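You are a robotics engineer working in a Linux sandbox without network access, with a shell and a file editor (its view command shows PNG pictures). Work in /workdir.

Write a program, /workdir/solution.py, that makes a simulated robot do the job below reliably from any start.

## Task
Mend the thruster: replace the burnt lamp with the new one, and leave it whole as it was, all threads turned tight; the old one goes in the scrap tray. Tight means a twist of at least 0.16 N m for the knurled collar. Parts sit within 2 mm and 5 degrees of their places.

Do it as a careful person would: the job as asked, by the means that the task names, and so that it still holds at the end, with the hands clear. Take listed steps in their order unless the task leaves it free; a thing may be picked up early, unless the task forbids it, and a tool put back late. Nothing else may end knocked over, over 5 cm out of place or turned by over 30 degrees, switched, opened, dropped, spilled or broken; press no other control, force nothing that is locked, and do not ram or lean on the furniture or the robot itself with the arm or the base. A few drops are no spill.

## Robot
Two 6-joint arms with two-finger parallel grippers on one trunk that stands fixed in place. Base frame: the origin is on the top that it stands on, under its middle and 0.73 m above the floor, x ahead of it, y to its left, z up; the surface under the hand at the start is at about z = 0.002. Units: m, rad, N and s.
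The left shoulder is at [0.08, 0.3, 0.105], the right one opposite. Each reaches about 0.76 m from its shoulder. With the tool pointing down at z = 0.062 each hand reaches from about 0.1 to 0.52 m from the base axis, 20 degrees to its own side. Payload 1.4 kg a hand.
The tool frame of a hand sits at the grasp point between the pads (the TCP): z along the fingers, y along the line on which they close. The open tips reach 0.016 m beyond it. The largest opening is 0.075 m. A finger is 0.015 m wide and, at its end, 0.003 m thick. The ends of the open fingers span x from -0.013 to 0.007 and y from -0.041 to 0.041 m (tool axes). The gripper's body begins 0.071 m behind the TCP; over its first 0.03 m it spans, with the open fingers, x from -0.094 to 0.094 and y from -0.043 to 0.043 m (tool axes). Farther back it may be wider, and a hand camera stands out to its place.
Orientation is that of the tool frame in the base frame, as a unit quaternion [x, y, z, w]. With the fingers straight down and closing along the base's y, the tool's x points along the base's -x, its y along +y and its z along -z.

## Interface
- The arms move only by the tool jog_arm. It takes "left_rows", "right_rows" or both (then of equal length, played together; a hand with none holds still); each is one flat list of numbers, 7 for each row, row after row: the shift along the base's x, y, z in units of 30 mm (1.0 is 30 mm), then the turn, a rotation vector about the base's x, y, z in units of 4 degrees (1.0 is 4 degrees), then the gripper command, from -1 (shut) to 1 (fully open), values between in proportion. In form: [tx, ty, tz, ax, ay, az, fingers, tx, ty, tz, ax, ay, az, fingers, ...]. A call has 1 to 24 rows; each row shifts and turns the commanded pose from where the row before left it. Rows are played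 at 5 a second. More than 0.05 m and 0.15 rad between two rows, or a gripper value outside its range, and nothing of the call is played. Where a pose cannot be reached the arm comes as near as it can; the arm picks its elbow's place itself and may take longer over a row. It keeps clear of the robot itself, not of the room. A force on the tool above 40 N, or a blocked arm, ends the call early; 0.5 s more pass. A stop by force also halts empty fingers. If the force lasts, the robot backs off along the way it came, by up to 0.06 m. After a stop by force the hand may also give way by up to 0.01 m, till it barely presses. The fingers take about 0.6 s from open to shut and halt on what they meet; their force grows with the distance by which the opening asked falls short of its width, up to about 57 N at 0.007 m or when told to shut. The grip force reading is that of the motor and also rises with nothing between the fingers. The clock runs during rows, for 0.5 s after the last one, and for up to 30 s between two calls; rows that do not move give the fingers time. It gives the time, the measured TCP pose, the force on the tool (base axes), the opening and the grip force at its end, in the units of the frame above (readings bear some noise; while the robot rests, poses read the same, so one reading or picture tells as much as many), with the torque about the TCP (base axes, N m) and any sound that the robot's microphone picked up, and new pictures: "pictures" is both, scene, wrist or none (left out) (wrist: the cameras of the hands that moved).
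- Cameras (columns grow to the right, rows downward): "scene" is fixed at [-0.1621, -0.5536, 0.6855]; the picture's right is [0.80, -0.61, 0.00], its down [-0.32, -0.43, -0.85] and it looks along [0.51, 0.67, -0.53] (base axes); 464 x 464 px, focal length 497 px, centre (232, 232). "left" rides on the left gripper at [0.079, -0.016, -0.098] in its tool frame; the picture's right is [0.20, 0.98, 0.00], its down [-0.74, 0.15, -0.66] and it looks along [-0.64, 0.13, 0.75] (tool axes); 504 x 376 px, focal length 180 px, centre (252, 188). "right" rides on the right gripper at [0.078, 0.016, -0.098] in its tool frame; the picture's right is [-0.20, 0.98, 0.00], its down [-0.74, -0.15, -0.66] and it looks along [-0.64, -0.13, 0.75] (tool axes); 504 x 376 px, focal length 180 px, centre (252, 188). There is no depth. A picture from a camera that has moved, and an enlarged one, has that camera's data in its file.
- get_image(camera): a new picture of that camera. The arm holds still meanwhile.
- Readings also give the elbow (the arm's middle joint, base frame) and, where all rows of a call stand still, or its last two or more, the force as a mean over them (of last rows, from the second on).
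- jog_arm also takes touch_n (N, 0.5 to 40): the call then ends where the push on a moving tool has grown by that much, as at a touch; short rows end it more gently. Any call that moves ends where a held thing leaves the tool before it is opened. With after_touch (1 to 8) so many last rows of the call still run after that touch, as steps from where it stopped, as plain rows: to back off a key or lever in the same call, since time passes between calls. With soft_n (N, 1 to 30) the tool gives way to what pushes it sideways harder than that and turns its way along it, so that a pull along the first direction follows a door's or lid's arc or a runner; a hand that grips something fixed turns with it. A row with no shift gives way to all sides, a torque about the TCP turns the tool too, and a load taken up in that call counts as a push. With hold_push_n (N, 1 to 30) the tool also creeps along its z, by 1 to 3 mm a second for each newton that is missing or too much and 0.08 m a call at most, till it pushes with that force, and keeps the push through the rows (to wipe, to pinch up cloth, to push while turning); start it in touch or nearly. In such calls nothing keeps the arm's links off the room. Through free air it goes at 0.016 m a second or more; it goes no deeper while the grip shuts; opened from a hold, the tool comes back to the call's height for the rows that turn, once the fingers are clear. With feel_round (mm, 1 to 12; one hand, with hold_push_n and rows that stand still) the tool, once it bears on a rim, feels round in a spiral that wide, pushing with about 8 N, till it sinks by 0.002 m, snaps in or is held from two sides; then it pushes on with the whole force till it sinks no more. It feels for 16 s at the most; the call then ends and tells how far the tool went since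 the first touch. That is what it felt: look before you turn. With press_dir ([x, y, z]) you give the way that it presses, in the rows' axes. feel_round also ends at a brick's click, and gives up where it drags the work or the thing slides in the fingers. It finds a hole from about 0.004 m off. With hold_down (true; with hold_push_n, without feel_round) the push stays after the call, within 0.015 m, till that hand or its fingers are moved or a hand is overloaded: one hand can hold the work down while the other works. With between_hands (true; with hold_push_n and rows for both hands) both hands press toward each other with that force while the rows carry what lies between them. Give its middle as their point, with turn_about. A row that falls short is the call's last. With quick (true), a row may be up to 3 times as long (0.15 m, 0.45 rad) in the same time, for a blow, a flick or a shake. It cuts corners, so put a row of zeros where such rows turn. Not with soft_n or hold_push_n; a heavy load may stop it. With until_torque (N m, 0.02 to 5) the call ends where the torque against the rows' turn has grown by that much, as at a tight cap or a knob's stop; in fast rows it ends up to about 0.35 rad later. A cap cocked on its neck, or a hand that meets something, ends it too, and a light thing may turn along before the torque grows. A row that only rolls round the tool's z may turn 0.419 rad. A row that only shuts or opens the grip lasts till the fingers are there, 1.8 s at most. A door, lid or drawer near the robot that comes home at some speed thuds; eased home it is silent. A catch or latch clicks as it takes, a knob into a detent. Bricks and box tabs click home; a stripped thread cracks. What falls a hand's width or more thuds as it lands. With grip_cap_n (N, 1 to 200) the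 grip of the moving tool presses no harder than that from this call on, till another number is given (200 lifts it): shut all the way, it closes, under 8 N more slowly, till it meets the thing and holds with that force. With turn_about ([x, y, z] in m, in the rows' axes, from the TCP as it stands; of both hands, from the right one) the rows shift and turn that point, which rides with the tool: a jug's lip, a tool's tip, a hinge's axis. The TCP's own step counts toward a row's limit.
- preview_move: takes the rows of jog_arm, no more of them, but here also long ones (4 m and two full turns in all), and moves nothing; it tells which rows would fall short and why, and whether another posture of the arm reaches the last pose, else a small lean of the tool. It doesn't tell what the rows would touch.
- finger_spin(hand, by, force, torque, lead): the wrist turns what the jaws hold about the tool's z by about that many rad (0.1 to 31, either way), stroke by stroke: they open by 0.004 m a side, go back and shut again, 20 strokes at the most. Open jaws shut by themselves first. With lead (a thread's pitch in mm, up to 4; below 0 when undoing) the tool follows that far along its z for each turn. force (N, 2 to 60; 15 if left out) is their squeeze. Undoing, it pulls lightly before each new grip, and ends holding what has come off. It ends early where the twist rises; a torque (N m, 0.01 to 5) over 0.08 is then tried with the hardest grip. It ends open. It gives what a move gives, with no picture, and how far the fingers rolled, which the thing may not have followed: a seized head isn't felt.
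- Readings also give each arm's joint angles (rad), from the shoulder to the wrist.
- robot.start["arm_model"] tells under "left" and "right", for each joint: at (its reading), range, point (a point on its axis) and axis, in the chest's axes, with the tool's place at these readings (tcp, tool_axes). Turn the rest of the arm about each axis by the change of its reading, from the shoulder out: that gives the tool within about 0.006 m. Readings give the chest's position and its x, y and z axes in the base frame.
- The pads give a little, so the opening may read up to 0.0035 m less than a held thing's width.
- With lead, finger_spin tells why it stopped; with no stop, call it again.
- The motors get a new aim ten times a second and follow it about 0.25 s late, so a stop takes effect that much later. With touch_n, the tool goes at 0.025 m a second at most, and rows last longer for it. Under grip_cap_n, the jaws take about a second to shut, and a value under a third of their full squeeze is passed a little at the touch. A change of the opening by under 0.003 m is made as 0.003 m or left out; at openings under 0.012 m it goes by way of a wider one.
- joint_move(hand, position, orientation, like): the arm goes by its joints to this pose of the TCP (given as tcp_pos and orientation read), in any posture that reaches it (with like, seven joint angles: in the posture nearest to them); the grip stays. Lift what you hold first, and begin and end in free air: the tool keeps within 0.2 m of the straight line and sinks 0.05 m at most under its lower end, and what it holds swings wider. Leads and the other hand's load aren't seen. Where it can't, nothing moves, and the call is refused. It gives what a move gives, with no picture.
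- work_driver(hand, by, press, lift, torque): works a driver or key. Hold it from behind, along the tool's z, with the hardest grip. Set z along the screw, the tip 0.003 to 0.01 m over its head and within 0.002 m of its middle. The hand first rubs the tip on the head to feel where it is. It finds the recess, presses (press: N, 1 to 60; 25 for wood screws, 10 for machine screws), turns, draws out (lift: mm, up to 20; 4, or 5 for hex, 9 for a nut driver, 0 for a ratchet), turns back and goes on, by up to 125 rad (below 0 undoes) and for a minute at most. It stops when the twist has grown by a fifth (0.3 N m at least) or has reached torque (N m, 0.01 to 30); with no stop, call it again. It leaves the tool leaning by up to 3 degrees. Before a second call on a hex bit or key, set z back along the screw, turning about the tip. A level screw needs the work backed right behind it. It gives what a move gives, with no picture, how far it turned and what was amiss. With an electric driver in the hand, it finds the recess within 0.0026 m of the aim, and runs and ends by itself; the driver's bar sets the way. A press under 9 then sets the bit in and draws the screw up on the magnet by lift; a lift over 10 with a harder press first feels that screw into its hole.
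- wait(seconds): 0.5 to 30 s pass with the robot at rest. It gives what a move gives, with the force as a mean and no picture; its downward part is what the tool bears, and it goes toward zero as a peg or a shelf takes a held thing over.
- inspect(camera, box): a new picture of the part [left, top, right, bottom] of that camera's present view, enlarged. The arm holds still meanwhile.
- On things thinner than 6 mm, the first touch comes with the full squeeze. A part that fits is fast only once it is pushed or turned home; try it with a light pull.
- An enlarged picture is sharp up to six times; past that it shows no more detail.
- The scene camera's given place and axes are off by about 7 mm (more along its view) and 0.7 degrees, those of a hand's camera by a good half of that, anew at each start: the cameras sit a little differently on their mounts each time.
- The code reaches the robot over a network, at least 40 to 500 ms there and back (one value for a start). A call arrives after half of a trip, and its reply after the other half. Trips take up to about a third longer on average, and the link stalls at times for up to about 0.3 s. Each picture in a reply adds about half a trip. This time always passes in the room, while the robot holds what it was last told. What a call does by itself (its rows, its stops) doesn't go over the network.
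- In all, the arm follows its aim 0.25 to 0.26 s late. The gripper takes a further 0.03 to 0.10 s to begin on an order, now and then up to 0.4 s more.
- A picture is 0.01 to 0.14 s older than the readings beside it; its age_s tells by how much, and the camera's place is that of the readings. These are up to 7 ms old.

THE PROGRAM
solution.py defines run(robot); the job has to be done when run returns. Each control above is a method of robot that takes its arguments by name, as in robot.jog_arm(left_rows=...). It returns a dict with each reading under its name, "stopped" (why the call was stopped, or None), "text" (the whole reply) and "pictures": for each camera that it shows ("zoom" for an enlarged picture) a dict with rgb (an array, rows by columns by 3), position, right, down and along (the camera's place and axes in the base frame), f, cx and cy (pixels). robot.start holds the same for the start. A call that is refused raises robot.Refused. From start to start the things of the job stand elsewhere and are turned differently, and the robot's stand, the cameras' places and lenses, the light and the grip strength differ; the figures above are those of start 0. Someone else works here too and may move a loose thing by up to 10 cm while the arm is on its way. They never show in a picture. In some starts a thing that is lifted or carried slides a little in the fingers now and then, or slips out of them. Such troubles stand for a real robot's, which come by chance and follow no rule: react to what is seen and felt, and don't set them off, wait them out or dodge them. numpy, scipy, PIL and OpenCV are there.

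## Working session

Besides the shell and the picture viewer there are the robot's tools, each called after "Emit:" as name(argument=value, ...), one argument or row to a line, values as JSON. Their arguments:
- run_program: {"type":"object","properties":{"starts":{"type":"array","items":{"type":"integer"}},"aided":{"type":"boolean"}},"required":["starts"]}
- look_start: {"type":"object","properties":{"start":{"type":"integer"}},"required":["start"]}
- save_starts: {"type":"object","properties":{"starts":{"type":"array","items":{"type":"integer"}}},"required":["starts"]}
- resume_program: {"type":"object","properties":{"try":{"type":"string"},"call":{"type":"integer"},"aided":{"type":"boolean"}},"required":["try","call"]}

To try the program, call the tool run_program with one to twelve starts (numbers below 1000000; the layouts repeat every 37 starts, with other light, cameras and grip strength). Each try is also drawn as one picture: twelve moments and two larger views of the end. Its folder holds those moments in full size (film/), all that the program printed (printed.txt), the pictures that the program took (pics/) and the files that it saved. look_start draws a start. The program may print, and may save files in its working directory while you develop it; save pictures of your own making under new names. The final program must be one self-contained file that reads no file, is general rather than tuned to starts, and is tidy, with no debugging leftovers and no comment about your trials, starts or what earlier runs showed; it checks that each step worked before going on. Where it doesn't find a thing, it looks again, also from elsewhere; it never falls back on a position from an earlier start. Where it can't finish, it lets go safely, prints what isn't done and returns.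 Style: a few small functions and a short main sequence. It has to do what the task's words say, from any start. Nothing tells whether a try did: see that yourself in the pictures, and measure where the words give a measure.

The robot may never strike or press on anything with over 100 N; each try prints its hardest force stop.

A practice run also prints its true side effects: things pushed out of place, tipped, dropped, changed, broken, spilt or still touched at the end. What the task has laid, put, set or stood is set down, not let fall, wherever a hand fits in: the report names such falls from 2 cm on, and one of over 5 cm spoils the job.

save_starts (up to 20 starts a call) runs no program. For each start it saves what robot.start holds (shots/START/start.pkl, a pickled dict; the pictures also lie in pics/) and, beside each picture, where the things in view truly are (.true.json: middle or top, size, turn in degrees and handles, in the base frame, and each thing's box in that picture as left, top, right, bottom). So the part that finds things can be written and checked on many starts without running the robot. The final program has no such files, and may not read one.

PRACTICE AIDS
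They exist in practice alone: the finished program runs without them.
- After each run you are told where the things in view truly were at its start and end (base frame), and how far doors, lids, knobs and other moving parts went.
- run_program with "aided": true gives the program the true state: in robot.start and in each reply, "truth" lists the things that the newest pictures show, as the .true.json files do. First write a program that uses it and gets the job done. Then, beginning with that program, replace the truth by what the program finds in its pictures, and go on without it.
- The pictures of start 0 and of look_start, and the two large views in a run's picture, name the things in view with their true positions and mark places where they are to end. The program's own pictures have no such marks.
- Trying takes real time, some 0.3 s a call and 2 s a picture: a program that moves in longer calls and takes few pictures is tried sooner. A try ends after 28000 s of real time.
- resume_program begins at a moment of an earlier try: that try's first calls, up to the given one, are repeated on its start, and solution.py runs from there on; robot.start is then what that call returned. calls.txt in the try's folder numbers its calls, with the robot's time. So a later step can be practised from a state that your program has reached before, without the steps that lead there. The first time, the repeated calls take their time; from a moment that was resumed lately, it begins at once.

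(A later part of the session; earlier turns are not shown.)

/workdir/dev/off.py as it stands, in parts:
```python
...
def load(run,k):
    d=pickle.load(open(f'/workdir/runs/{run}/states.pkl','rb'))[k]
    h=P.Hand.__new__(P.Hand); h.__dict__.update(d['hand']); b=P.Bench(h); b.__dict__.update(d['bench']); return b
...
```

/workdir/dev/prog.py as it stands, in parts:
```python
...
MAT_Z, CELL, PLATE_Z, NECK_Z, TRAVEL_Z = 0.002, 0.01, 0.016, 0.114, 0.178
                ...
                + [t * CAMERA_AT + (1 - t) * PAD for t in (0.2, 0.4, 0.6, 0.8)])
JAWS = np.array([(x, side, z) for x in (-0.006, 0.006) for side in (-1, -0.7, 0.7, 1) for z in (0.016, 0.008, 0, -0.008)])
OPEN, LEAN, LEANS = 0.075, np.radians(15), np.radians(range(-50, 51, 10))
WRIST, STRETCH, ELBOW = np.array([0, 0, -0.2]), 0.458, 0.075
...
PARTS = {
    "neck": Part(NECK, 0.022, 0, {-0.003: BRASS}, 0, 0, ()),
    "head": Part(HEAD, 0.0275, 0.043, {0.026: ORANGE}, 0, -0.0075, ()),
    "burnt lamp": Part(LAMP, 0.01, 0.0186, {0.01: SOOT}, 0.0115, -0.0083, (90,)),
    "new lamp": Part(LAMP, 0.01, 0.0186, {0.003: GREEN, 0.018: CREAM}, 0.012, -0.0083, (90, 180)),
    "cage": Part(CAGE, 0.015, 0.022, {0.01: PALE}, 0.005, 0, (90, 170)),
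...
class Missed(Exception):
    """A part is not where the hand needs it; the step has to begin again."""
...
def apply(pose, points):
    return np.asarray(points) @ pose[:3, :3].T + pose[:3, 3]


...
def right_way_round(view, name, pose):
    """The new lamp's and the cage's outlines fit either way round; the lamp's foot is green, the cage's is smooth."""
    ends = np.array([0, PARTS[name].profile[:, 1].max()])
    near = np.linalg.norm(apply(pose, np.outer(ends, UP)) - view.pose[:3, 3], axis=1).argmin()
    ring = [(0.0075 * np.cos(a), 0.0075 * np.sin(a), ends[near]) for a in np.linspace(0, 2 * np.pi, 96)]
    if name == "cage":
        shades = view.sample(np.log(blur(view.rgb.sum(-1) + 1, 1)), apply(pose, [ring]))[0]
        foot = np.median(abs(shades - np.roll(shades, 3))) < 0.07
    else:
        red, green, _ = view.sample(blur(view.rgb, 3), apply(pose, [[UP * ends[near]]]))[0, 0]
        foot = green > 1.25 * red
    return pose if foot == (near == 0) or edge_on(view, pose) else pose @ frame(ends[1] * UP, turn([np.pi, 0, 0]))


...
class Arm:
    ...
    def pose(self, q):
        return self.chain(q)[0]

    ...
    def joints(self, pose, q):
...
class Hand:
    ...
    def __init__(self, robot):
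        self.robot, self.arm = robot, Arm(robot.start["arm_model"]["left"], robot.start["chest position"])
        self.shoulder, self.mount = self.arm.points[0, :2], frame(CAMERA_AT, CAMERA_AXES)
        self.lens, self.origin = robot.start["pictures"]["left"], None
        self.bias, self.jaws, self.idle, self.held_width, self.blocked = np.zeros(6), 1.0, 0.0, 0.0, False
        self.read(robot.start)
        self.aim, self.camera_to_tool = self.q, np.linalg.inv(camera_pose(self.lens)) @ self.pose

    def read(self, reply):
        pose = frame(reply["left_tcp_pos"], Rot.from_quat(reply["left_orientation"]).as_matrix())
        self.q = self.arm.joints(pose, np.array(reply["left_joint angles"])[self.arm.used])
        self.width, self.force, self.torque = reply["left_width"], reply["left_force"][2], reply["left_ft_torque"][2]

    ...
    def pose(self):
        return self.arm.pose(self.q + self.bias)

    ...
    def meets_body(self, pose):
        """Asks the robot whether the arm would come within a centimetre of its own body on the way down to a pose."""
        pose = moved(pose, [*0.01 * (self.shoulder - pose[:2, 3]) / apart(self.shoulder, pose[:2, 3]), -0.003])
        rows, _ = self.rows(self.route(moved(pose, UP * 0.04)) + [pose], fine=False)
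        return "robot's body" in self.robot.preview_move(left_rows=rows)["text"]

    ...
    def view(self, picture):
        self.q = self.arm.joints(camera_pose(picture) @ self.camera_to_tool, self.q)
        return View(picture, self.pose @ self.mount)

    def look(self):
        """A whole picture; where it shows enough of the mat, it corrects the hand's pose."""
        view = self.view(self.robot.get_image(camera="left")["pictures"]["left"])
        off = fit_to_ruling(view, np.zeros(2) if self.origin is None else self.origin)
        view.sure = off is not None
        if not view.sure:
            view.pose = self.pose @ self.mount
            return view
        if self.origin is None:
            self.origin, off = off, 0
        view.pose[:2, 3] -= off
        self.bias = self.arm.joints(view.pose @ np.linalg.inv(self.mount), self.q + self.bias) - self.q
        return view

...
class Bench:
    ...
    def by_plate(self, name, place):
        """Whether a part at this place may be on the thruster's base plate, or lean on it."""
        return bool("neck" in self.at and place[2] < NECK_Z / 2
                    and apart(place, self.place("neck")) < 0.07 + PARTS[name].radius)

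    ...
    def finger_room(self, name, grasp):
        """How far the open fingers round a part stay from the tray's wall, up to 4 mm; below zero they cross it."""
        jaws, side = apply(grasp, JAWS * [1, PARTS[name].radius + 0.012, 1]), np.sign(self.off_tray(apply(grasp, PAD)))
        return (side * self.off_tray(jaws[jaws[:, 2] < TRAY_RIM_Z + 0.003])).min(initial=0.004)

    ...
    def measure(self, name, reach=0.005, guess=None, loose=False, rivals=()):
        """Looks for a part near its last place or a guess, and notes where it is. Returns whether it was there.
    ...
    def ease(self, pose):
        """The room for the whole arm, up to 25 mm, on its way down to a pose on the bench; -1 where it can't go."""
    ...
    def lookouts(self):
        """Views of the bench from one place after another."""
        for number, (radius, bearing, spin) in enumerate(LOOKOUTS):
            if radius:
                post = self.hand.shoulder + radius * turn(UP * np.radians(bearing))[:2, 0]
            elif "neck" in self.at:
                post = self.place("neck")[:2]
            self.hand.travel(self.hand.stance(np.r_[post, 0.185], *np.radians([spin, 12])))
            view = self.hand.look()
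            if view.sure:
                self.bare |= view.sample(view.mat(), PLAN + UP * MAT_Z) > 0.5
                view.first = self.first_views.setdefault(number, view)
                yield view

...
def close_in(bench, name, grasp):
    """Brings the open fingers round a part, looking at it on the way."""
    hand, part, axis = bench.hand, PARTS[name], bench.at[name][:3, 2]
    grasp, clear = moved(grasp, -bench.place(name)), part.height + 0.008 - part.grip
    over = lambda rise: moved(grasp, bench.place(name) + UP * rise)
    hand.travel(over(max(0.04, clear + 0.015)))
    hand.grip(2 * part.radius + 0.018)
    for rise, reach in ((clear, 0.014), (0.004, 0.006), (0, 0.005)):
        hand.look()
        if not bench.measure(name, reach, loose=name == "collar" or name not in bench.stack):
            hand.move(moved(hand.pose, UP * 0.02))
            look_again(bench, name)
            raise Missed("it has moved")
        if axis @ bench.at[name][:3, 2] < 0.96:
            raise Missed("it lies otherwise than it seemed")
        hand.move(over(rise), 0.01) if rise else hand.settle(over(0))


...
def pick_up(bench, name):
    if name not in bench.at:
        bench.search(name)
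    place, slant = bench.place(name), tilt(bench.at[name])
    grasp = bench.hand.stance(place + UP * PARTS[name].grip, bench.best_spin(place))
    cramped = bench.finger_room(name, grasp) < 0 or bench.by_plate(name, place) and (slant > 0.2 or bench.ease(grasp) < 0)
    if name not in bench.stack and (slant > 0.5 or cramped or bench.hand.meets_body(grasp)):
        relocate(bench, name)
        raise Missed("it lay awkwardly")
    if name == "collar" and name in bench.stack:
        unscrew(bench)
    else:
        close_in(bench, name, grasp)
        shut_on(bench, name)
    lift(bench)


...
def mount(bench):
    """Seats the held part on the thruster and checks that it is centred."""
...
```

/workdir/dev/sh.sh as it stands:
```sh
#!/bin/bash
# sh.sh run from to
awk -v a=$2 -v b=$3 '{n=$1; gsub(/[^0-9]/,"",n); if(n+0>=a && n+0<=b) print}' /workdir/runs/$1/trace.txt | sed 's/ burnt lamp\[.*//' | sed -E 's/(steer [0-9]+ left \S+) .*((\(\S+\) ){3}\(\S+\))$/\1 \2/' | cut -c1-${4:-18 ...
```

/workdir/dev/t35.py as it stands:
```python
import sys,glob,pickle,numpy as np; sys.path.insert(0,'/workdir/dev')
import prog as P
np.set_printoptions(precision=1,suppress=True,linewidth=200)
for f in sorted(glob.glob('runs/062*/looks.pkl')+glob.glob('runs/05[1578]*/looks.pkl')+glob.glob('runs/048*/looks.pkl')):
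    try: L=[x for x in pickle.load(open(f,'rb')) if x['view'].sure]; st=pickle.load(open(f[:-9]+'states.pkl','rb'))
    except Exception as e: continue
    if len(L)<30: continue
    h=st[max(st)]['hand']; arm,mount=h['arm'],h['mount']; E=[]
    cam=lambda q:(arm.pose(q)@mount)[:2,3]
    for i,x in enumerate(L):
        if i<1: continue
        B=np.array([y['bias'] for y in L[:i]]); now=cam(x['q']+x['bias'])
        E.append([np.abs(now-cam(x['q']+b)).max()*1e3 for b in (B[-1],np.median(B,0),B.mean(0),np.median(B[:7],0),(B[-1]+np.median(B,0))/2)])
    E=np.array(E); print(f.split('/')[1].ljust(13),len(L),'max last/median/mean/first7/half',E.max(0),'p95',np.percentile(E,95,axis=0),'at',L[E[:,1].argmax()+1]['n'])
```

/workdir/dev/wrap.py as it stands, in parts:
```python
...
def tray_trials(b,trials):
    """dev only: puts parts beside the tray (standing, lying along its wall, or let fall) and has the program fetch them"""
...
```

```bash
cd /workdir && python3 - <<'E'
s=open('dev/prog.py').read()
def rep(a,b):
    global s
    assert s.count(a)==1,(s.count(a),a)
    s=s.replace(a,b)
rep('''JAWS = np.array([(x, side, z) for x in (-0.006, 0.006) for side in (-1, -0.7, 0.7, 1) for z in (0.016, 0.008, 0, -0.008)])
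''','''JAWS = np.array([(x, y, z) for x in (-0.006, 0.006) for y in (-1, -0.7, 0.7, 1) for z in (0.016, 0.008, 0, -0.008)])
''')
rep('''    cramped = bench.finger_room(name, grasp) < 0 or bench.by_plate(name, place) and (slant > 0.2 or bench.ease(grasp) < 0)
    if name not in bench.stack and (slant > 0.5 or cramped or bench.hand.meets_body(grasp)):
''','''    by_plate = bench.by_plate(name, place) and (slant > 0.2 or bench.ease(grasp) < 0)
    by_tray = bench.finger_room(name, grasp) < 0
    if name not in bench.stack and (slant > 0.5 or by_plate or by_tray or bench.hand.meets_body(grasp)):
''')
rep('''    """The new lamp's and the cage's outlines fit either way round; the lamp's foot is green, the cage's is smooth."""''',
'''    """The new lamp's and the cage's outlines fit either way round; the lamp's foot is green, the cage's is smooth.
    Where the view leaves it in doubt, the pose stays as it is."""''')
rep('''np.roll(shades, 3))) < 0.07''','''np.roll(shades, 3))) < (0.05 if near else 0.09)''')
rep('''        self.lens, self.origin = robot.start["pictures"]["left"], None
''','''        self.lens, self.origin, self.biases = robot.start["pictures"]["left"], None, []
''')
rep('''        """A whole picture; where it shows enough of the mat, it corrects the hand's pose."""''',
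'''        """A whole picture; where it shows enough of the mat, it corrects the hand's pose.
        The ruling repeats, so the mean bias decides between its squares; a single wrong fit then doesn't last."""''')
rep('''        view.pose[:2, 3] -= off
        self.bias = self.arm.joints(view.pose @ np.linalg.inv(self.mount), self.q + self.bias) - self.q
''','''        usual = apply(self.arm.pose(self.q + np.mean(self.biases or [self.bias], axis=0)), self.mount[:3, 3])
        view.pose[:2, 3] = usual[:2] + (view.pose[:2, 3] - off - usual[:2] + 2.5 * CELL) % (5 * CELL) - 2.5 * CELL
        self.bias = self.arm.joints(view.pose @ np.linalg.inv(self.mount), self.q + self.bias) - self.q
        self.biases.append(self.bias)
''')
rep('''    """Brings the open fingers round a part, looking at it on the way."""
    hand, part, axis = bench.hand, PARTS[name], bench.at[name][:3, 2]
''','''    """Brings the open fingers round a part, looking at it on the way. The first look tells best how it lies."""
    hand, part = bench.hand, PARTS[name]
''')
rep('''        hand.look()
        if not bench.measure(name, reach, loose=name == "collar" or name not in bench.stack):''','''        before = bench.at[name]
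        hand.look()
        if not bench.measure(name, reach, loose=name == "collar" or name not in bench.stack):''')
rep('''        if axis @ bench.at[name][:3, 2] < 0.96:
            raise Missed("it lies otherwise than it seemed")
''','''        if before[:3, 2] @ bench.at[name][:3, 2] < 0.96:
            if rise == clear:
                raise Missed("it lies otherwise than it seemed")
            bench.at[name] = before
''')
open('dev/prog.py','w').write(s)
E
awk 'length>120{print FILENAME": "FNR" "length}' dev/prog.py; python3 -m pyflakes dev/prog.py 2>/dev/null
cat > solution.py <<'E'
import sys; sys.path.insert(0,'/workdir/dev')
import wrap
T=[('new lamp','lie'),('cage','lie'),('dome','stand'),('cage','fall'),('new lamp','lie'),('collar','fall'),('dome','fall')]
def run(robot): wrap.run(robot,stop=5,before={4:lambda b:wrap.tray_trials(b,T)})
E
python3 -c "
import sys; sys.path.insert(0,'dev'); import wrap"
```

```text
(no output)
```

Emit:
run_program(
  starts=[18,17,5],
  aided=true,
)

```text
start 18: the program ran to its end; ended at 2548 s after 1501 calls; force stops 0; side effects: none; picture: runs/063_start18/film.png
truly, at the start (base frame, m): thruster body middle [0.436, 0.153, 0.058], turned -115.0 degrees; lamp middle [0.261, 0.107, 0.012], turned 26.0 degrees; thruster dome middle [0.436, 0.153, 0.132], turned -115.0 degrees; knurled collar middle [0.436, 0.153, 0.114], turned -115.0 degrees; scrap top [0.271, 0.199, 0.006], turned 11.0 degrees; landing leg middle [0.441, -0.213, 0.044], turned 180.0 degrees; moon base middle [0.37, -0.362, 0.037], turned -90.0 degrees; white fuel tank middle [0.34, -0.212, 0.024], turned -90.0 degrees; landing leg middle [0.441, -0.169, 0.044], turned -180.0 degrees; orange fuel tank middle [0.27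, -0.212, 0.024], turned -90.0 degrees; orange fuel tank middle [0.34, -0.152, 0.024], turned -90.0 degrees; scrap tray middle [0.271, 0.199, 0.013], turned 11.0 degrees; landing leg middle [0.441, -0.125, 0.044], turned -180.0 degrees; landing leg middle [0.441, -0.081, 0.044], turned -180.0 degrees; leaflet middle [0.644, 0.233, 0.133], turned -90.0 degrees; white fuel tank middle [0.28, -0.087, 0.024], turned -90.0 degrees
truly, at the end (base frame, m): thruster body middle [0.436, 0.153, 0.058], turned -115.0 degrees; lamp middle [0.47, 0.352, 0.012], turned -72.0 degrees; vane cage middle [0.319, 0.311, 0.013], turned 135.0 degrees; thruster dome middle [0.419, 0.272, 0.02], turned -173.0 degrees; knurled collar middle [0.35, 0.073, 0.01], turned -79.0 degrees; burnt lamp middle [0.267, 0.203, 0.016], turned -119.0 degrees; scrap top [0.265, 0.204, 0.006], turned 9.0 degrees; landing leg middle [0.441, -0.213, 0.044], turned 180.0 degrees; moon base middle [0.37, -0.362, 0.037], turned -90.0 degrees; white fuel tank middle [0.34, -0.212, 0.024], turned -90.0 degrees; landing leg middle [0.441, -0.169, 0.044], turned -180.0 degrees; orange fuel tank middle [0.27, -0.212, 0.024], turned -90.0 degrees; orange fuel tank middle [0.34, -0.152, 0.024], turned -90.0 degrees; scrap tray middle [0.265, 0.204, 0.013], turned 9.0 degrees; landing leg middle [0.441, -0.125, 0.044], turned -180.0 degrees; landing leg middle [0.441, -0.081, 0.044], turned -180.0 degrees
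Once more for the new lamp: it lay awkwardly.
Once more for the new lamp: it lay awkwardly.
Once more for the cage: it lay awkwardly.
Once more for the cage: it lay awkwardly.
Once more for the cage: it lies otherwise than it seemed.
Once more for the cage: it has moved.
Once more for the cage: it lay awkwardly.
Once more for the cage: it lay awkwardly.
Once more for the cage: it lay awkwardly.
Once more for the new lamp: it lay awkwardly.
Once more for the new lamp: it lay awkwardly.
Once more for the new lamp: it lay awkwardly.
Once more for the collar: it lay awkwardly.

start 17: the program ran to its end; ended at 8368 s after 2590 calls; force stops 0; side effects: ep scrap tipped; ep scrap was pushed out of place; ep burnt is still touched; ep scrap is still touched; picture: runs/063_start17/film.png
truly, at the start (base frame, m): thruster body middle [0.219, 0.165, 0.058], turned -100.0 degrees; lamp middle [0.386, 0.304, 0.012], turned -105.0 degrees; thruster dome middle [0.219, 0.165, 0.132], turned -100.0 degrees; knurled collar middle [0.219, 0.165, 0.114], turned -100.0 degrees; scrap top [0.2, 0.383, 0.006], turned -90.0 degrees; leaflet middle [0.544, 0.285, 0.133], turned -90.0 degrees; leaflet middle [0.544, -0.342, 0.133], turned -90.0 degrees; landing leg middle [0.341, -0.163, 0.044], turned 180.0 degrees; moon base middle [0.27, -0.312, 0.037], turned -90.0 degrees; landing leg middle [0.341, -0.119, 0.044], turned -180.0 degrees; white fuel tank middle [0.24, -0.162, 0.024], turned -90.0 degrees; landing leg middle [0.341, -0.075, 0.044], turned -180.0 degrees; scrap tray middle [0.2, 0.383, 0.013], turned -90.0 degrees; orange fuel tank middle [0.24, -0.102, 0.024], turned -90.0 degrees; landing leg middle [0.341, -0.031, 0.044], turned -180.0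 degrees; orange fuel tank middle [0.17, -0.162, 0.024], turned -90.0 degrees
truly, at the end (base frame, m): thruster body middle [0.219, 0.165, 0.058], turned -99.0 degrees; lamp middle [0.178, 0.453, 0.012], turned 80.0 degrees; vane cage middle [0.28, 0.272, 0.013], turned 26.0 degrees; thruster dome middle [0.195, 0.488, 0.019], turned 178.0 degrees; knurled collar middle [0.226, 0.52, 0.008], turned -107.0 degrees; burnt lamp middle [0.319, 0.361, 0.034], turned 9.0 degrees; scrap top [0.33, 0.302, 0.042], turned -76.0 degrees; scrap tray middle [0.334, 0.305, 0.047], turned -76.0 degrees; leaflet middle [0.544, -0.342, 0.133], turned -90.0 degrees; landing leg middle [0.341, -0.163, 0.044], turned 180.0 degrees; moon base middle [0.27, -0.312, 0.037], turned -90.0 degrees; landing leg middle [0.341, -0.119, 0.044], turned -180.0 degrees; white fuel tank middle [0.24, -0.162, 0.024], turned -90.0 degrees; landing leg middle [0.341, -0.075, 0.044], turned -180.0 degrees; leaflet middle [0.554, 0.286, 0.133], turned -90.0 degrees; orange fuel tank middle [0.24, -0.102, 0.024], turned -90.0 degrees
ge: it has moved.
Once more for the cage: it has moved.
Once more for the cage: it has moved.
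Once more for the cage: it has moved.
Once more for the cage: it has moved.
Once more for the cage: it has moved.
Once more for the cage: it has moved.
Once more for the cage: it has moved.
Once more for the cage: it has moved.
Once more for the new lamp: it has moved.
Once more for the new lamp: it has moved.
Once more for the new lamp: it has moved.
Once more for the new lamp: it has moved.
Once more for the new lamp: it has moved.
Once more for the new lamp: it has moved.
Once more for the new lamp: it has moved.
Once more for the new lamp: it has moved.
Once more for the new lamp: it has moved.
Once more for the new lamp: it has moved.
Once more for the new lamp: it has moved.
Once more for the new lamp: it has moved.
Once more for the new lamp: it has moved.
Once more for the new lamp: it has moved.
Once more for the new lamp: it has moved.
Once more for the new lamp: it has moved.
Once more for the new lamp: it has moved.
Once more for the new lamp: it has moved.
Once more for the new lamp: it has moved.
Once more for the new lamp: it has moved.
Once more for the dome: it lies otherwise than it seemed.
Once more for the dome: it has moved.
Once more for the dome: it lies otherwise than it seemed.
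Once more for the dome: it has moved.
Once more for the dome: it has moved.
Once more for the dome: it lies otherwise than it seemed.
Once more for the dome: it has moved.
Once more for the dome: it lies otherwise than it seemed.
Once more for the dome: it has moved.
Once more for the dome: it lies otherwise than it seemed.
Once more for the dome: it has moved.
Once more for the dome: it has moved.
Once more for the dome: it has moved.
Once more for the dome: it lies otherwise than it seemed.
Once more for the dome: it has moved.
Once more for the dome: it has moved.
Once more for the dome: it lies otherwise than it seemed.
Once more for the dome: it has moved.
Once more for the dome: it has moved.
Once more for the dome: it has moved.
Once more for the cage: it has moved.
Once more for the cage: it slipped out of the fingers.
Once more for the cage: it lay awkwardly.
Once more for the cage: it slipped out of the fingers.
Once more for the burnt lamp: it has moved.
Can't put the burnt lamp in the scrap tray: something is in the way of the burnt lamp.
Not done: put the burnt lamp in the scrap tray
Can't take the hand clear: something is in the way of the burnt lamp.

start 5: the program ran to its end; ended at 432 s after 328 calls; force stops 0; side effects: ep cage is still touched; ep body is still touched; picture: runs/063_start5/film.png
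truly, at the start (base frame, m): thruster body middle [0.407, 0.135, 0.058], turned -120.0 degrees; lamp middle [0.274, 0.268, 0.012], turned -159.0 degrees; thruster dome middle [0.407, 0.135, 0.132], turned -120.0 degrees; knurled collar middle [0.407, 0.135, 0.114], turned -120.0 degrees; scrap top [0.233, 0.076, 0.006], turned -4.0 degrees; landing leg middle [0.441, -0.213, 0.044], turned 180.0 degrees; moon base middle [0.37, -0.362, 0.037], turned -90.0 degrees; white fuel tank middle [0.34, -0.212, 0.024], turned -90.0 degrees; landing leg middle [0.441, -0.169, 0.044], turned -180.0 degrees; orange fuel tank middle [0.27, -0.212, 0.024], turned -90.0 degrees; orange fuel tank middle [0.34, -0.152, 0.024], turned -90.0 degrees; landing leg middle [0.441, -0.125, 0.044], turned -180.0 degrees; landing leg middle [0.441, -0.081, 0.044], turned -180.0 degrees; leaflet middle [0.64, 0.235, 0.133], turned -90.0 degrees; white fuel tank middle [0.28, -0.087, 0.024], turned -90.0 degrees; leaflet middle [0.644, -0.392, 0.133], turned -90.0 degrees
truly, at the end (base frame, m): thruster body middle [0.401, 0.138, 0.061], turned -122.0 degrees; lamp middle [0.33, 0.363, 0.012], turned -57.0 degrees; vane cage middle [0.215, 0.133, 0.046], turned -51.0 degrees; thruster dome middle [0.39, 0.293, 0.02], turned -106.0 degrees; knurled collar middle [0.47, 0.244, 0.01], turned -162.0 degrees; scrap top [0.233, 0.075, 0.006], turned -4.0 degrees; scrap tray middle [0.233, 0.075, 0.013], turned -4.0 degrees; landing leg middle [0.441, -0.213, 0.044], turned 180.0 degrees; moon base middle [0.37, -0.362, 0.037], turned -90.0 degrees; white fuel tank middle [0.34, -0.212, 0.024], turned -90.0 degrees; landing leg middle [0.441, -0.169, 0.044], turned -180.0 degrees; orange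 fuel tank middle [0.27, -0.212, 0.024], turned -90.0 degrees; orange fuel tank middle [0.34, -0.152, 0.024], turned -90.0 degrees; landing leg middle [0.441, -0.125, 0.044], turned -180.0 degrees; white fuel tank middle [0.28, -0.087, 0.024], turned -90.0 degrees; landing leg middle [0.441, -0.081, 0.044], turned -180.0 degrees
Can't put the burnt lamp in the scrap tray: the arm was stopped on its way.
Not done: put the burnt lamp in the scrap tray
Can't take the hand clear: the arm was stopped on its way.
```

```bash
cd /workdir; cp dev/prog_059.py solution.py; for s in 18 17 5; do echo == $s; grep -E "TRIAL|jog_arm" runs/063_start$s/trace.txt | cut -c1-140; done; sed -i "s#glob.glob('runs/062\*/looks.pkl')+.*)):#glob.glob(f'runs/{sys.argv[1]}*/looks.pkl')):#" dev/t35.py; python3 dev/t35.py 063
```

```text
== 18
[456] TRIAL 20 new lamp lie gap11 t90 -> ok calls 309+147 end tilt 0 tray moved 0.0 0.0
[773] TRIAL 21 cage lie gap12 t180 -> ok calls 498+275 end tilt 0 tray moved 0.0 0.0
[811] TRIAL setup failed dome stand something is in the way of the dome
[869]   !! jog_arm:  heard: thud w 0.0424
[978] TRIAL 23 cage fall gap13 t0 -> ok calls 869+109 end tilt 0 tray moved 4.0 2.0
[1235] TRIAL 24 new lamp lie gap12 t90 -> ok calls 1028+207 end tilt 0 tray moved 0.0 0.0
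[1266]   !! jog_arm:  heard: thud w 0.0668
[1374] TRIAL 25 collar fall gap13 t0 -> ok calls 1266+108 end tilt 0 tray moved 0.0 0.0
[1455] TRIAL 26 dome fall gap30 t0 -> ok calls 1402+53 end tilt 0 tray moved 0.0 0.0
== 17
[262]   !! jog_arm:  the left forearm leant on something, up to 6 N w 0.0393
[263]   !! jog_arm:  the left forearm leant on something, up to 6 N w 0.0391
[359] TRIAL 20 new lamp lie gap10 t90 -> ok calls 298+61 end tilt 90 tray moved 0.0 0.0
[400] TRIAL setup failed cage lie something is in the way of the cage
[588] TRIAL 22 dome stand gap5 t0 -> ok calls 474+114 end tilt 0 tray moved 4.0 -1.0
[621]   !! jog_arm:  heard: thud w 0.0423
[1210] TRIAL 23 cage fall gap64 t131 -> FAIL the cage is nowhere to be seen calls 621+589 end tilt 131 tray moved 0.0 0.0
[1803] TRIAL 24 new lamp lie gap12 t90 -> FAIL the new lamp keeps getting away calls 1262+541 end tilt 90 tray moved 0.0 0.0
[1950] TRIAL 25 collar fall gap68 t180 -> FAIL the collar is nowhere to be seen calls 1832+118 end tilt 180 tray moved 0.0 0.0
[2283] TRIAL 26 dome fall gap43 t134 -> FAIL the dome keeps getting away calls 1981+302 end tilt 134 tray moved 0.0 0.0
[2378]   !! jog_arm: stopped in row 7 (left hand): the held thing left the tool; the commanded pose is now the measured one stopped in row 7
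[2394]   !! jog_arm:  the left forearm leant on something, up to 6 N w 0.0481
[2397]   !! jog_arm:  the left forearm leant on something, up to 8 N w 0.0481
[2398]   !! jog_arm:  the left forearm leant on something, up to 8 N w 0.0481
[2399]   !! jog_arm:  the left forearm leant on something, up to 13 N w 0.0481
[2400]   !! jog_arm:  the left forearm leant on something, up to 12 N w 0.0481
[2401]   !! jog_arm:  the left forearm leant on something, up to 13 N w 0.0481
[2402]   !! jog_arm: stopped in row 1 (left hand): the arm was blocked (forearm on something outside); the commanded pose is now the measure
[2473]   !! jog_arm: stopped in row 5 (left hand): the held thing left the tool; the commanded pose is now the measured one stopped in row 5
== 5
[266]   !! jog_arm: stopped in row 8 (left hand): the arm was blocked; the commanded pose is now the measured one the left forearm leant on 
[266] TRIAL setup failed new lamp lie the arm was stopped on its way
[317]   !! jog_arm:  the left forearm leant on something, up to 16 N w 0.0289
[320]   !! jog_arm:  the left forearm leant on something, up to 16 N w 0.0289
[321]   !! jog_arm:  the left forearm leant on something, up to 18 N w 0.0289
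[322]   !! jog_arm:  the left forearm leant on something, up to 21 N w 0.0289
[323]   !! jog_arm:  the left forearm leant on something, up to 24 N w 0.0289
[324]   !! jog_arm:  the left forearm leant on something, up to 26 N w 0.0289
[325]   !! jog_arm:  the left forearm leant on something, up to 29 N w 0.0289
[326]   !! jog_arm:  the left forearm leant on something, up to 32 N w 0.0289
[326] TRIAL setup failed cage lie something is in the way of the cage
[327]   !! jog_arm:  left hand out of reach, approached as far as the arm can: row 2 (row 2: joint 4 at its end (1 is at the shoulder); shor
[328]   !! jog_arm:  left hand out of reach, approached as far as the arm can: row 1 (row 1: joint 4 at its end (1 is at the shoulder); shor
063_start17   328 max last/median/mean/first7/half [40.3 20.6 19.2 20.8 19.3] p95 [13.2 16.  15.5 17.1 11.9] at 297
063_start18   191 max last/median/mean/first7/half [4.8 4.2 4.2 5.8 3.9] p95 [3.9 3.2 3.  4.1 2.9] at 1181
063_start5    45 max last/median/mean/first7/half [7.4 5.  4.9 5.4 5.9] p95 [5.  4.5 4.5 4.4 3.9] at 296
```

```bash
cd /workdir && bash dev/sh.sh 063_start5 225 266 170 | grep -v -E "steer|settle" | tail -12; echo ==== 17; bash dev/sh.sh 063_start17 255 360 170 | grep -v -E "steer|settle" | head -40; echo ...; grep -E "searched|PUT" runs/063_start17/trace.txt | awk '{n=$1; gsub(/[^0-9]/,"",n); if(n+0>=600) print}' | sed 's/ burnt lamp\[.*//' | cut -c1-120 | awk 'NR%5==1' | head -24; echo ...; bash dev/sh.sh 063_start17 2283 2330 150 | grep -v -E "steer|settle" | head -24
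```

```text
[239]    look True [ 4.7  0.9 -0.2] [-0.5 -1.1  0.3] bias [-0.4 -0.2  0.5  1.9 -1.1  0.4]
[240]    fit new lamp [264.1 264.4   2.7] d[-0.4 -0.4  0.7] tilt0@-161 sc0.76 
[243]    fit new lamp [264.2 264.4   2.7] d[ 0.1 -0.1  0. ] tilt0@19 sc0.79 
[246]    fit new lamp [264.4 264.2   2.7] d[ 0.2 -0.2 -0.1] tilt0@135 sc0.77 
[249]   shut_on new lamp w0.0191 T0.0 lamp[0.275, 0.268, 0.012]y-159t1
[259]    fit new lamp [263.7 267.7  38.8] d[0.2 3.5 0.8] tilt1@-158 sc0.48 hold[ 9.   0.1 16. ][-40.1  -0.8]
[259]    fit new lamp [264.3 264.3  38.2] x35 tilt1@112 sc0.43 hold[ 6.8  0.7 18.6][-38.6  -0.4]
[259]    spin -15 at [200.8 129.3   2. ] ease 25.0
[263]    set_down [200.8 129.3   2. ] 46 -40
[266]   !! jog_arm: stopped in row 8 (left hand): the arm was blocked; the commanded pose is now the measured one the left forearm leant on something, up to 27 N stopped 
[266] TRIAL setup failed new lamp lie the arm was stopped on its way
[266]    spin 0 at [320. 360.   2.] ease 25.0
==== 17
[255]    fit new lamp [394.  301.6  -0.1] d[-2.5  0.4 -2.1] tilt4@-12 sc0.68 
[258]    fit new lamp [395.9 300.6  -0.2] d[ 1.9 -1.  -0.1] tilt3@138 sc0.56 
[261]    fit new lamp [395.1 300.7  -0.6] d[-0.9  0.1 -0.3] tilt1@51 sc0.62 
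[262]   !! jog_arm:  the left forearm leant on something, up to 6 N w 0.0393
[263]   !! jog_arm:  the left forearm leant on something, up to 6 N w 0.0391
[268]   shut_on new lamp w0.0191 T-0.04 lamp[0.383, 0.304, 0.012]y-107t0
[279]    fit new lamp [392.2 299.7  36.2] d[-3.1 -0.6 -0.1] tilt3@39 sc0.63 hold[-15.    1.4  20. ][38.3 -1.5]
[279]    spin -45 at [210. 449.   2.] ease 7.2
[284]    look True [ -2.7 -10.4 -17.8] [-0.6  1.4  0.5] bias [ 2.9  2.2 -0.9  0.5 -2.3  2.4]
[284]    set_down [210. 449.   2.] -45 40
[287]    fit new lamp [220.4 443.8  27.1] d[-3.1 -2.9 -0.9] tilt79@175 sc0.44 hold[-12.1  -1.4  18.6][39.4  5.8]
[287]    fit new lamp [221.1 446.8  27.7] x35 tilt82@-175 sc0.61 hold[-12.9   1.6  18.7][41.5 -4. ]
[295]   let_go new lamp w0.0241 T-0.02 lamp[0.199, 0.451, 0.012]y90t90
[298]    fit new lamp [217.5 448.5  11.9] d[-1.8 -1.2 -0.1] tilt89@-180 sc0.80 
[298] PUT 20 new lamp lie
[302]    look True [ 0.6 20.9  4.8] [-0.1  3.6 -1.2] bias [-0.5  3.2 -2.2  1.1 -2.5 -1. ]
[303]    fit new lamp [210.2 445.7   2. ] d[ 0.2 -2.3  0. ]  sc0.26 
[303]    fit new lamp [200.5 449.7   9.7] x26 tilt91@1 sc0.60 
[304]    fit new lamp [290.4 286.9   2. ] d[ 6.4 -3.1  0. ]  sc0.15 
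[304]    fit new lamp [298.7 278.4  11.2] x26 tilt88@98 sc0.24 
[305]    fit new lamp [242.3 338.9   2. ] d[-7.7 -1.1  0. ]  sc0.22 
[305]    fit new lamp [232.5 349.7  18.6] x26 tilt89@-86 sc0.30 
[306]    fit new lamp [209.3 445.8   2. ] d[7.3 1.8 0. ]  sc0.26 
[306]    fit new lamp [200.6 450.3   8.9] x26 tilt91@1 sc0.57 
[307]    fit new lamp [395.5  -5.    2. ] d[11.5 -7.   0. ]  sc0.31 
[307]    fit new lamp [367.8  11.2  10.2] x26 tilt88@1 sc0.46 
[308]    fit new lamp [229.7 162.1 108.3] d[ 1.7  8.1 -5.7] tilt5@115 sc0.58 
[308]   !! searched new lamp [229.7 162.1 108.3] 5 lamp[0.199, 0.451, 0.012]y90t90
[313]    look True [ 5.3 10.5 -1.6] [ 0.6 -0.4 -0.1] bias [-2.9  2.7 -1.5  0.9 -2.5 -3.7]
[314]    fit new lamp [230.  161.5 107.4] d[ 0.4 -0.6 -0.8] tilt5@137 sc0.50 
[314]    fit new lamp [229.4 162.  105.5] x35 tilt1@4 sc0.76 
[317]    fit new lamp [229.2 162.2 105.6] d[-0.2  0.2  0.1] tilt1@16 sc0.67 
[320]    fit new lamp [229.2 162.3 105.7] d[-0.   0.1  0.1] tilt1@8 sc0.72 
[325]   shut_on new lamp w0.0189 T-0.01 lamp[0.199, 0.451, 0.012]y90t90
[335]    fit new lamp [228.9 162.4 141.1] d[ 0.4 -0.4 -0.4] tilt0@22 sc0.63 hold[ 3.7  0.5 27.5][-15.2   0.4]
[335]    spin -15 at [390. 300.   2.] ease 25.0
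[339]    look True [  2.8 -17.6   6.9] [-0.4  0.2 -0.1] bias [-0.5  3.6 -3.9  2.5 -2.3 -1.3]
[339]    spin -15 at [390. 300.   2.] ease 25.0
[339]    set_down [390. 300.   2.] -15 None
[342]    fit new lamp [390.  298.5  26.9] d[-0.1  0.   0.2] tilt1@164 sc0.59 hold[ 3.8  0.5 27.2][-14.9   0.1]
...
[621] PUT 23 cage fall
[759]   !! searched cage [226.1 172.9 124.8] 158 vane cage[0.319, 0.403, 0.015]y147t131
[907]   !! searched cage [226.1 172.6 124.2] 155 vane cage[0.319, 0.403, 0.015]y147t131
[1262] PUT 24 new lamp lie
[1400]   !! searched new lamp [224.7 167.4 105.4] 1 lamp[0.177, 0.446, 0.012]y87t90
[1512]   !! searched new lamp [224.8 167.  105.1] 1 lamp[0.177, 0.446, 0.012]y87t90
[1663]   !! searched new lamp [225.  166.8 104.8] 1 lamp[0.177, 0.446, 0.012]y87t90
[1768]   !! searched new lamp [225.3 167.2 104.1] 1 lamp[0.177, 0.446, 0.012]y87t90
[1997]   !! searched dome [224.3 167.1 117.6] 7 thruster dome[0.195, 0.488, 0.019]y178t134
[2125]   !! searched dome [224.7 167.4 117.5] 7 thruster dome[0.195, 0.488, 0.019]y178t134
[2230]   !! searched dome [224.9 167.7 117.7] 7 thruster dome[0.195, 0.488, 0.019]y178t134
[2343]   !! searched cage [327.5 408.1  24.2] 165 vane cage[0.32, 0.409, 0.013]y-177t166
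...
[2283]    tray [210.  374.    6.5] 90
[2283] TRIAL 26 dome fall gap43 t134 -> FAIL the dome keeps getting away calls 1981+302 end tilt 134 tray moved 0.0 0.0
[2283] STEP 14
[2287]    look True [ 5.3 10.7 -0.6] [ 0.5 -0.3  0.2] bias [-3.1  2.7 -1.5  0.9 -2.6 -3.8]
[2288]    fit burnt lamp [229.4 162.3 105.7] d[0. 0. 0.]  sc0.00 
[2292]    look True [ 1.2 -9.7  0.9] [-0.4 -0.1 -0.1] bias [-0.8  3.1 -1.9  0.8 -2.5 -1.6]
[2293]    fit neck [229.1 162.5 114. ] d[ 1.1 -1.5  0. ]  sc0.36 
[2294]    fit neck [202.6 425.3 114. ] d[12.6  9.3  0. ]  sc0.23 
[2295]    fit neck [300.   39.1 114. ] d[-6.   9.1  0. ]  sc0.14 
[2296]    fit neck [229.  162.4 114. ] d[-1.  -1.6  0. ]  sc0.36 
[2297]    fit neck [254. 416. 114.] d[ 2. -0.  0.]  sc0.06 
[2300]    look True [ 1.7  5.9 -0.4] [ 0.3 -0.1  0.3] bias [-2.3  2.9 -1.6  0.8 -2.5 -2.9]
[2301]    fit neck [228.9 162.2 114. ] d[-1.1 -3.8  0. ]  sc0.24 
[2302]    fit neck [226.8 165.  114. ] d[-3.2  1.   0. ]  sc0.24 
[2303]    fit neck [288.8  13.4 114. ] d[-13.2 -14.6   0. ]  sc0.19 
[2304]    fit neck [297.1   2.2 114. ] d[-2.9  4.2  0. ]  sc0.18 
[2307]    look True [2.9 8.9 0.9] [ 0.6 -0.3  0.1] bias [-3.8  1.9 -1.   1.4 -2.4 -4.4]
[2308]    fit neck [228.7 162.  114. ] d[ 2.7 -2.   0. ]  sc0.32 
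[2309]    fit neck [228.8 162.1 114. ] d[0.8 0.1 0. ]  sc0.30 
[2310]    fit neck [285.9  -4.4 114. ] d[-12.1  13.6   0. ]  sc0.18 
[2311]    fit neck [293.6  19.4 114. ] d[-4.4  3.4  0. ]  sc0.17 
[2314]    look True [ -0.1 -13.4   4.5] [-0.3  0.1 -0.2] bias [-1.7  3.5 -3.7  2.5 -2.3 -2.6]
[2315]    fit neck [338.4  32.7 114. ] d[12.4 12.7  0. ]  sc0.14 
[2316]    fit neck [338.6  -4.7 114. ] d[14.6 13.3  0. ]  sc0.13 
```

```bash
cd /workdir && cat > dev/t36.py <<'E'
import sys,glob,pickle,numpy as np; sys.path.insert(0,'/workdir/dev')
import prog as P
np.set_printoptions(precision=1,suppress=True,linewidth=200)
R=[];N=[]
for f in sorted(glob.glob('runs/06[23]*/looks.pkl')+glob.glob('runs/05[1578]*/looks.pkl')+glob.glob('runs/04[6-9]*/looks.pkl')):
    if '062_start18' in f: continue
    try: L=[x for x in pickle.load(open(f,'rb')) if x['view'].sure]; st=pickle.load(open(f[:-9]+'states.pkl','rb'))
    except Exception as e: continue
    if len(L)<30: continue
    h=st[max(st)]['hand']; arm,mount=h['arm'],h['mount']; E=[]
    cam=lambda q:(arm.pose(q)@mount)[:2,3]
    B=np.array([y['bias'] for y in L]); Q=np.array([y['q'] for y in L]); C=np.array([cam(q+b)-cam(q) for q,b in zip(Q,B)])
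    for i,x in enumerate(L):
        if i<1: continue
        now=cam(x['q']+x['bias']); d=np.linalg.norm((Q[:i]-Q[i])[:,:3],axis=1)
        cand=[B[i-1],B[:i].mean(0)]+[np.average(B[:i],0,1/(a+d)**2) for a in(.5,.2,.05)]
        E.append([np.abs(now-cam(x['q']+b)).max()*1e3 for b in cand]+[np.abs(C[i]-C[:i].mean(0)).max()*1e3,np.abs(C[i]).max()*1e3])
    R.append(np.max(E,0)); N.append(f.split('/')[1])
R=np.array(R); print(len(R),'last mean k.5 k.2 k.05 cart none')
for i in np.argsort(-R[:,1])[:8]: print(N[i].ljust(14),R[i])
print(R.mean(0),R.max(0))
E
timeout 560 python3 dev/t36.py
```

```text
65 last mean k.5 k.2 k.05 cart none
063_start17    [40.3 19.2 17.8 17.2 16.7 13.6 21.8]
057_start1     [18.8 18.5 17.6 17.6 17.6 12.9 15.3]
058_start17    [19.9 17.3 15.7 15.  14.3 11.2 19.3]
055_start17    [23.7 16.6 13.9 13.1 12.4  9.  21. ]
055_start24    [23.2 13.7 11.1 10.8 10.6  9.7 17.6]
057_start24    [13.6 13.  11.2 10.4 10.2  8.  12.8]
051_start243   [12.3 13.  11.3 10.7 10.3  8.4 18.8]
055_start1     [16.6 12.3 10.   9.7  9.6  7.9 16.9]
[11.1  8.4  7.7  7.5  7.4  8.6 12.1] [40.3 19.2 17.8 17.6 17.6 22.  25.4]
```

```bash
cd /workdir && cp dev/prog.py dev/prog_064.py && cp dev/prog.py solution.py && diff dev/prog_059.py solution.py | grep '^>' | cut -c1-130; md5sum solution.py
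```

```text
> MAT_Z, CELL, PLATE_Z, NECK_Z, TRAVEL_Z = 0.002, 0.01, 0.016, 0.114, 0.178
> TRAY_FLOOR_Z, TRAY_RIM_Z, TRAY_SIZE = 0.0065, 0.024, np.array([0.1, 0.08])
> JAWS = np.array([(x, y, z) for x in (-0.006, 0.006) for y in (-1, -0.7, 0.7, 1) for z in (0.016, 0.008, 0, -0.008)])
> def edge_on(view, pose):
>     """Whether the view shows neither end of a part."""
>     sight = pose[:3, 3] - view.pose[:3, 3]
>     return abs(sight @ pose[:3, 2]) < 0.15 * np.linalg.norm(sight)
> 
> 
>     sure = share >= 0.5 and not edge_on(view, pose) if tilt(pose) > tilt(guess) + 0.5 else share >= 0.4
>     """The new lamp's and the cage's outlines fit either way round; the lamp's foot is green, the cage's is smooth.
>     Where the view leaves it in doubt, the pose stays as it is."""
>         foot = np.median(abs(shades - np.roll(shades, 3))) < (0.05 if near else 0.09)
>     return pose if foot == (near == 0) or edge_on(view, pose) else pose @ frame(ends[1] * UP, turn([np.pi, 0, 0]))
>     """The pose of the tray's floor, with x along its length, if the view shows the whole tray."""
>         (column, row), sides, angle = cv2.minAreaRect(blob)
>             heading = np.radians(90 * (sides[0] > sides[1]) - angle)
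>             return frame(PLAN[round(row), round(column)] + UP * TRAY_FLOOR_Z, turn(UP * heading))
>         self.lens, self.origin, self.biases = robot.start["pictures"]["left"], None, []
>         """A whole picture; where it shows enough of the mat, it corrects the hand's pose.
>         The ruling repeats, so the mean bias decides between its squares; a single wrong fit then doesn't last."""
>         usual = apply(self.arm.pose(self.q + np.mean(self.biases or [self.bias], axis=0)), self.mount[:3, 3])
>         view.pose[:2, 3] = usual[:2] + (view.pose[:2, 3] - off - usual[:2] + 2.5 * CELL) % (5 * CELL) - 2.5 * CELL
>         self.biases.append(self.bias)
>     def off_tray(self, points):
>         """How far points lie outside the tray's rim; below zero they are within it."""
>         return (abs(apply(np.linalg.inv(self.tray), points)[..., :2]) - TRAY_SIZE / 2).max(-1)
> 
>     def finger_room(self, name, grasp):
>         """How far the open fingers round a part stay from the tray's wall, up to 4 mm; below zero they cross it."""
>         jaws, side = apply(grasp, JAWS * [1, PARTS[name].radius + 0.012, 1]), np.sign(self.off_tray(apply(grasp, PAD)))
>         return (side * self.off_tray(jaws[jaws[:, 2] < TRAY_RIM_Z + 0.003])).min(initial=0.004)
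> 
>         lying = [(self.place(name), 0.03, 0.05) for name in self.lying()] + [(self.tray[:3, 3], 0.06, 0.03)]
>             elif self.tray is not None and self.off_tray(spot) < 0:
>         bare[self.off_tray(PLAN) < 0.008] = 0
>     """Brings the open fingers round a part, looking at it on the way. The first look tells best how it lies."""
>     hand, part = bench.hand, PARTS[name]
>         before = bench.at[name]
>         if before[:3, 2] @ bench.at[name][:3, 2] < 0.96:
>             if rise == clear:
>                 raise Missed("it lies otherwise than it seemed")
>             bench.at[name] = before
>     hand, part = bench.hand, PARTS[name]
>     span = part.height if abs(hand.pose[:3, 1] @ bench.at[name][:3, 2]) > 0.9 else 2 * part.radius
>     if not 0.75 * span < hand.width < span + 0.004:
>     """The grasp across a part, however it lies, from which the hand can turn it farthest toward upright.
>     Where its flank is against something, it is taken by its ends."""
>     room = lambda grasp: min(bench.ease(grasp), 0.008, bench.finger_room(name, grasp) + 0.004)
>     merit = lambda grasp: 200 * room(grasp) + max(ups @ grasp[:3, :3].T @ axis) + 0.01 * tilt(grasp)
>     square = (grasp for grasp in grasps if not min(0.0025 / part.radius, 0.2) < abs(axis @ grasp[:3, 1]) < 0.98)
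>         if room(grasp) > -0.008 and not hand.meets_body(grasp):
>     by_plate = bench.by_plate(name, place) and (slant > 0.2 or bench.ease(grasp) < 0)
>     by_tray = bench.finger_room(name, grasp) < 0
>     if name not in bench.stack and (slant > 0.5 or by_plate or by_tray or bench.hand.meets_body(grasp)):
>         tray = tray_in(hover(bench, bench.tray[:3, 3]))
>         shift, bench.tray = apart(tray[:3, 3], bench.tray[:3, 3]), tray
>     set_down(bench, bench.tray[:3, 3], bench.best_spin(bench.tray[:3, 3]))
>     if bench.off_tray(bench.place(name)) > -0.005:
e78fc36486585b264261b549caa4b139  solution.py
```

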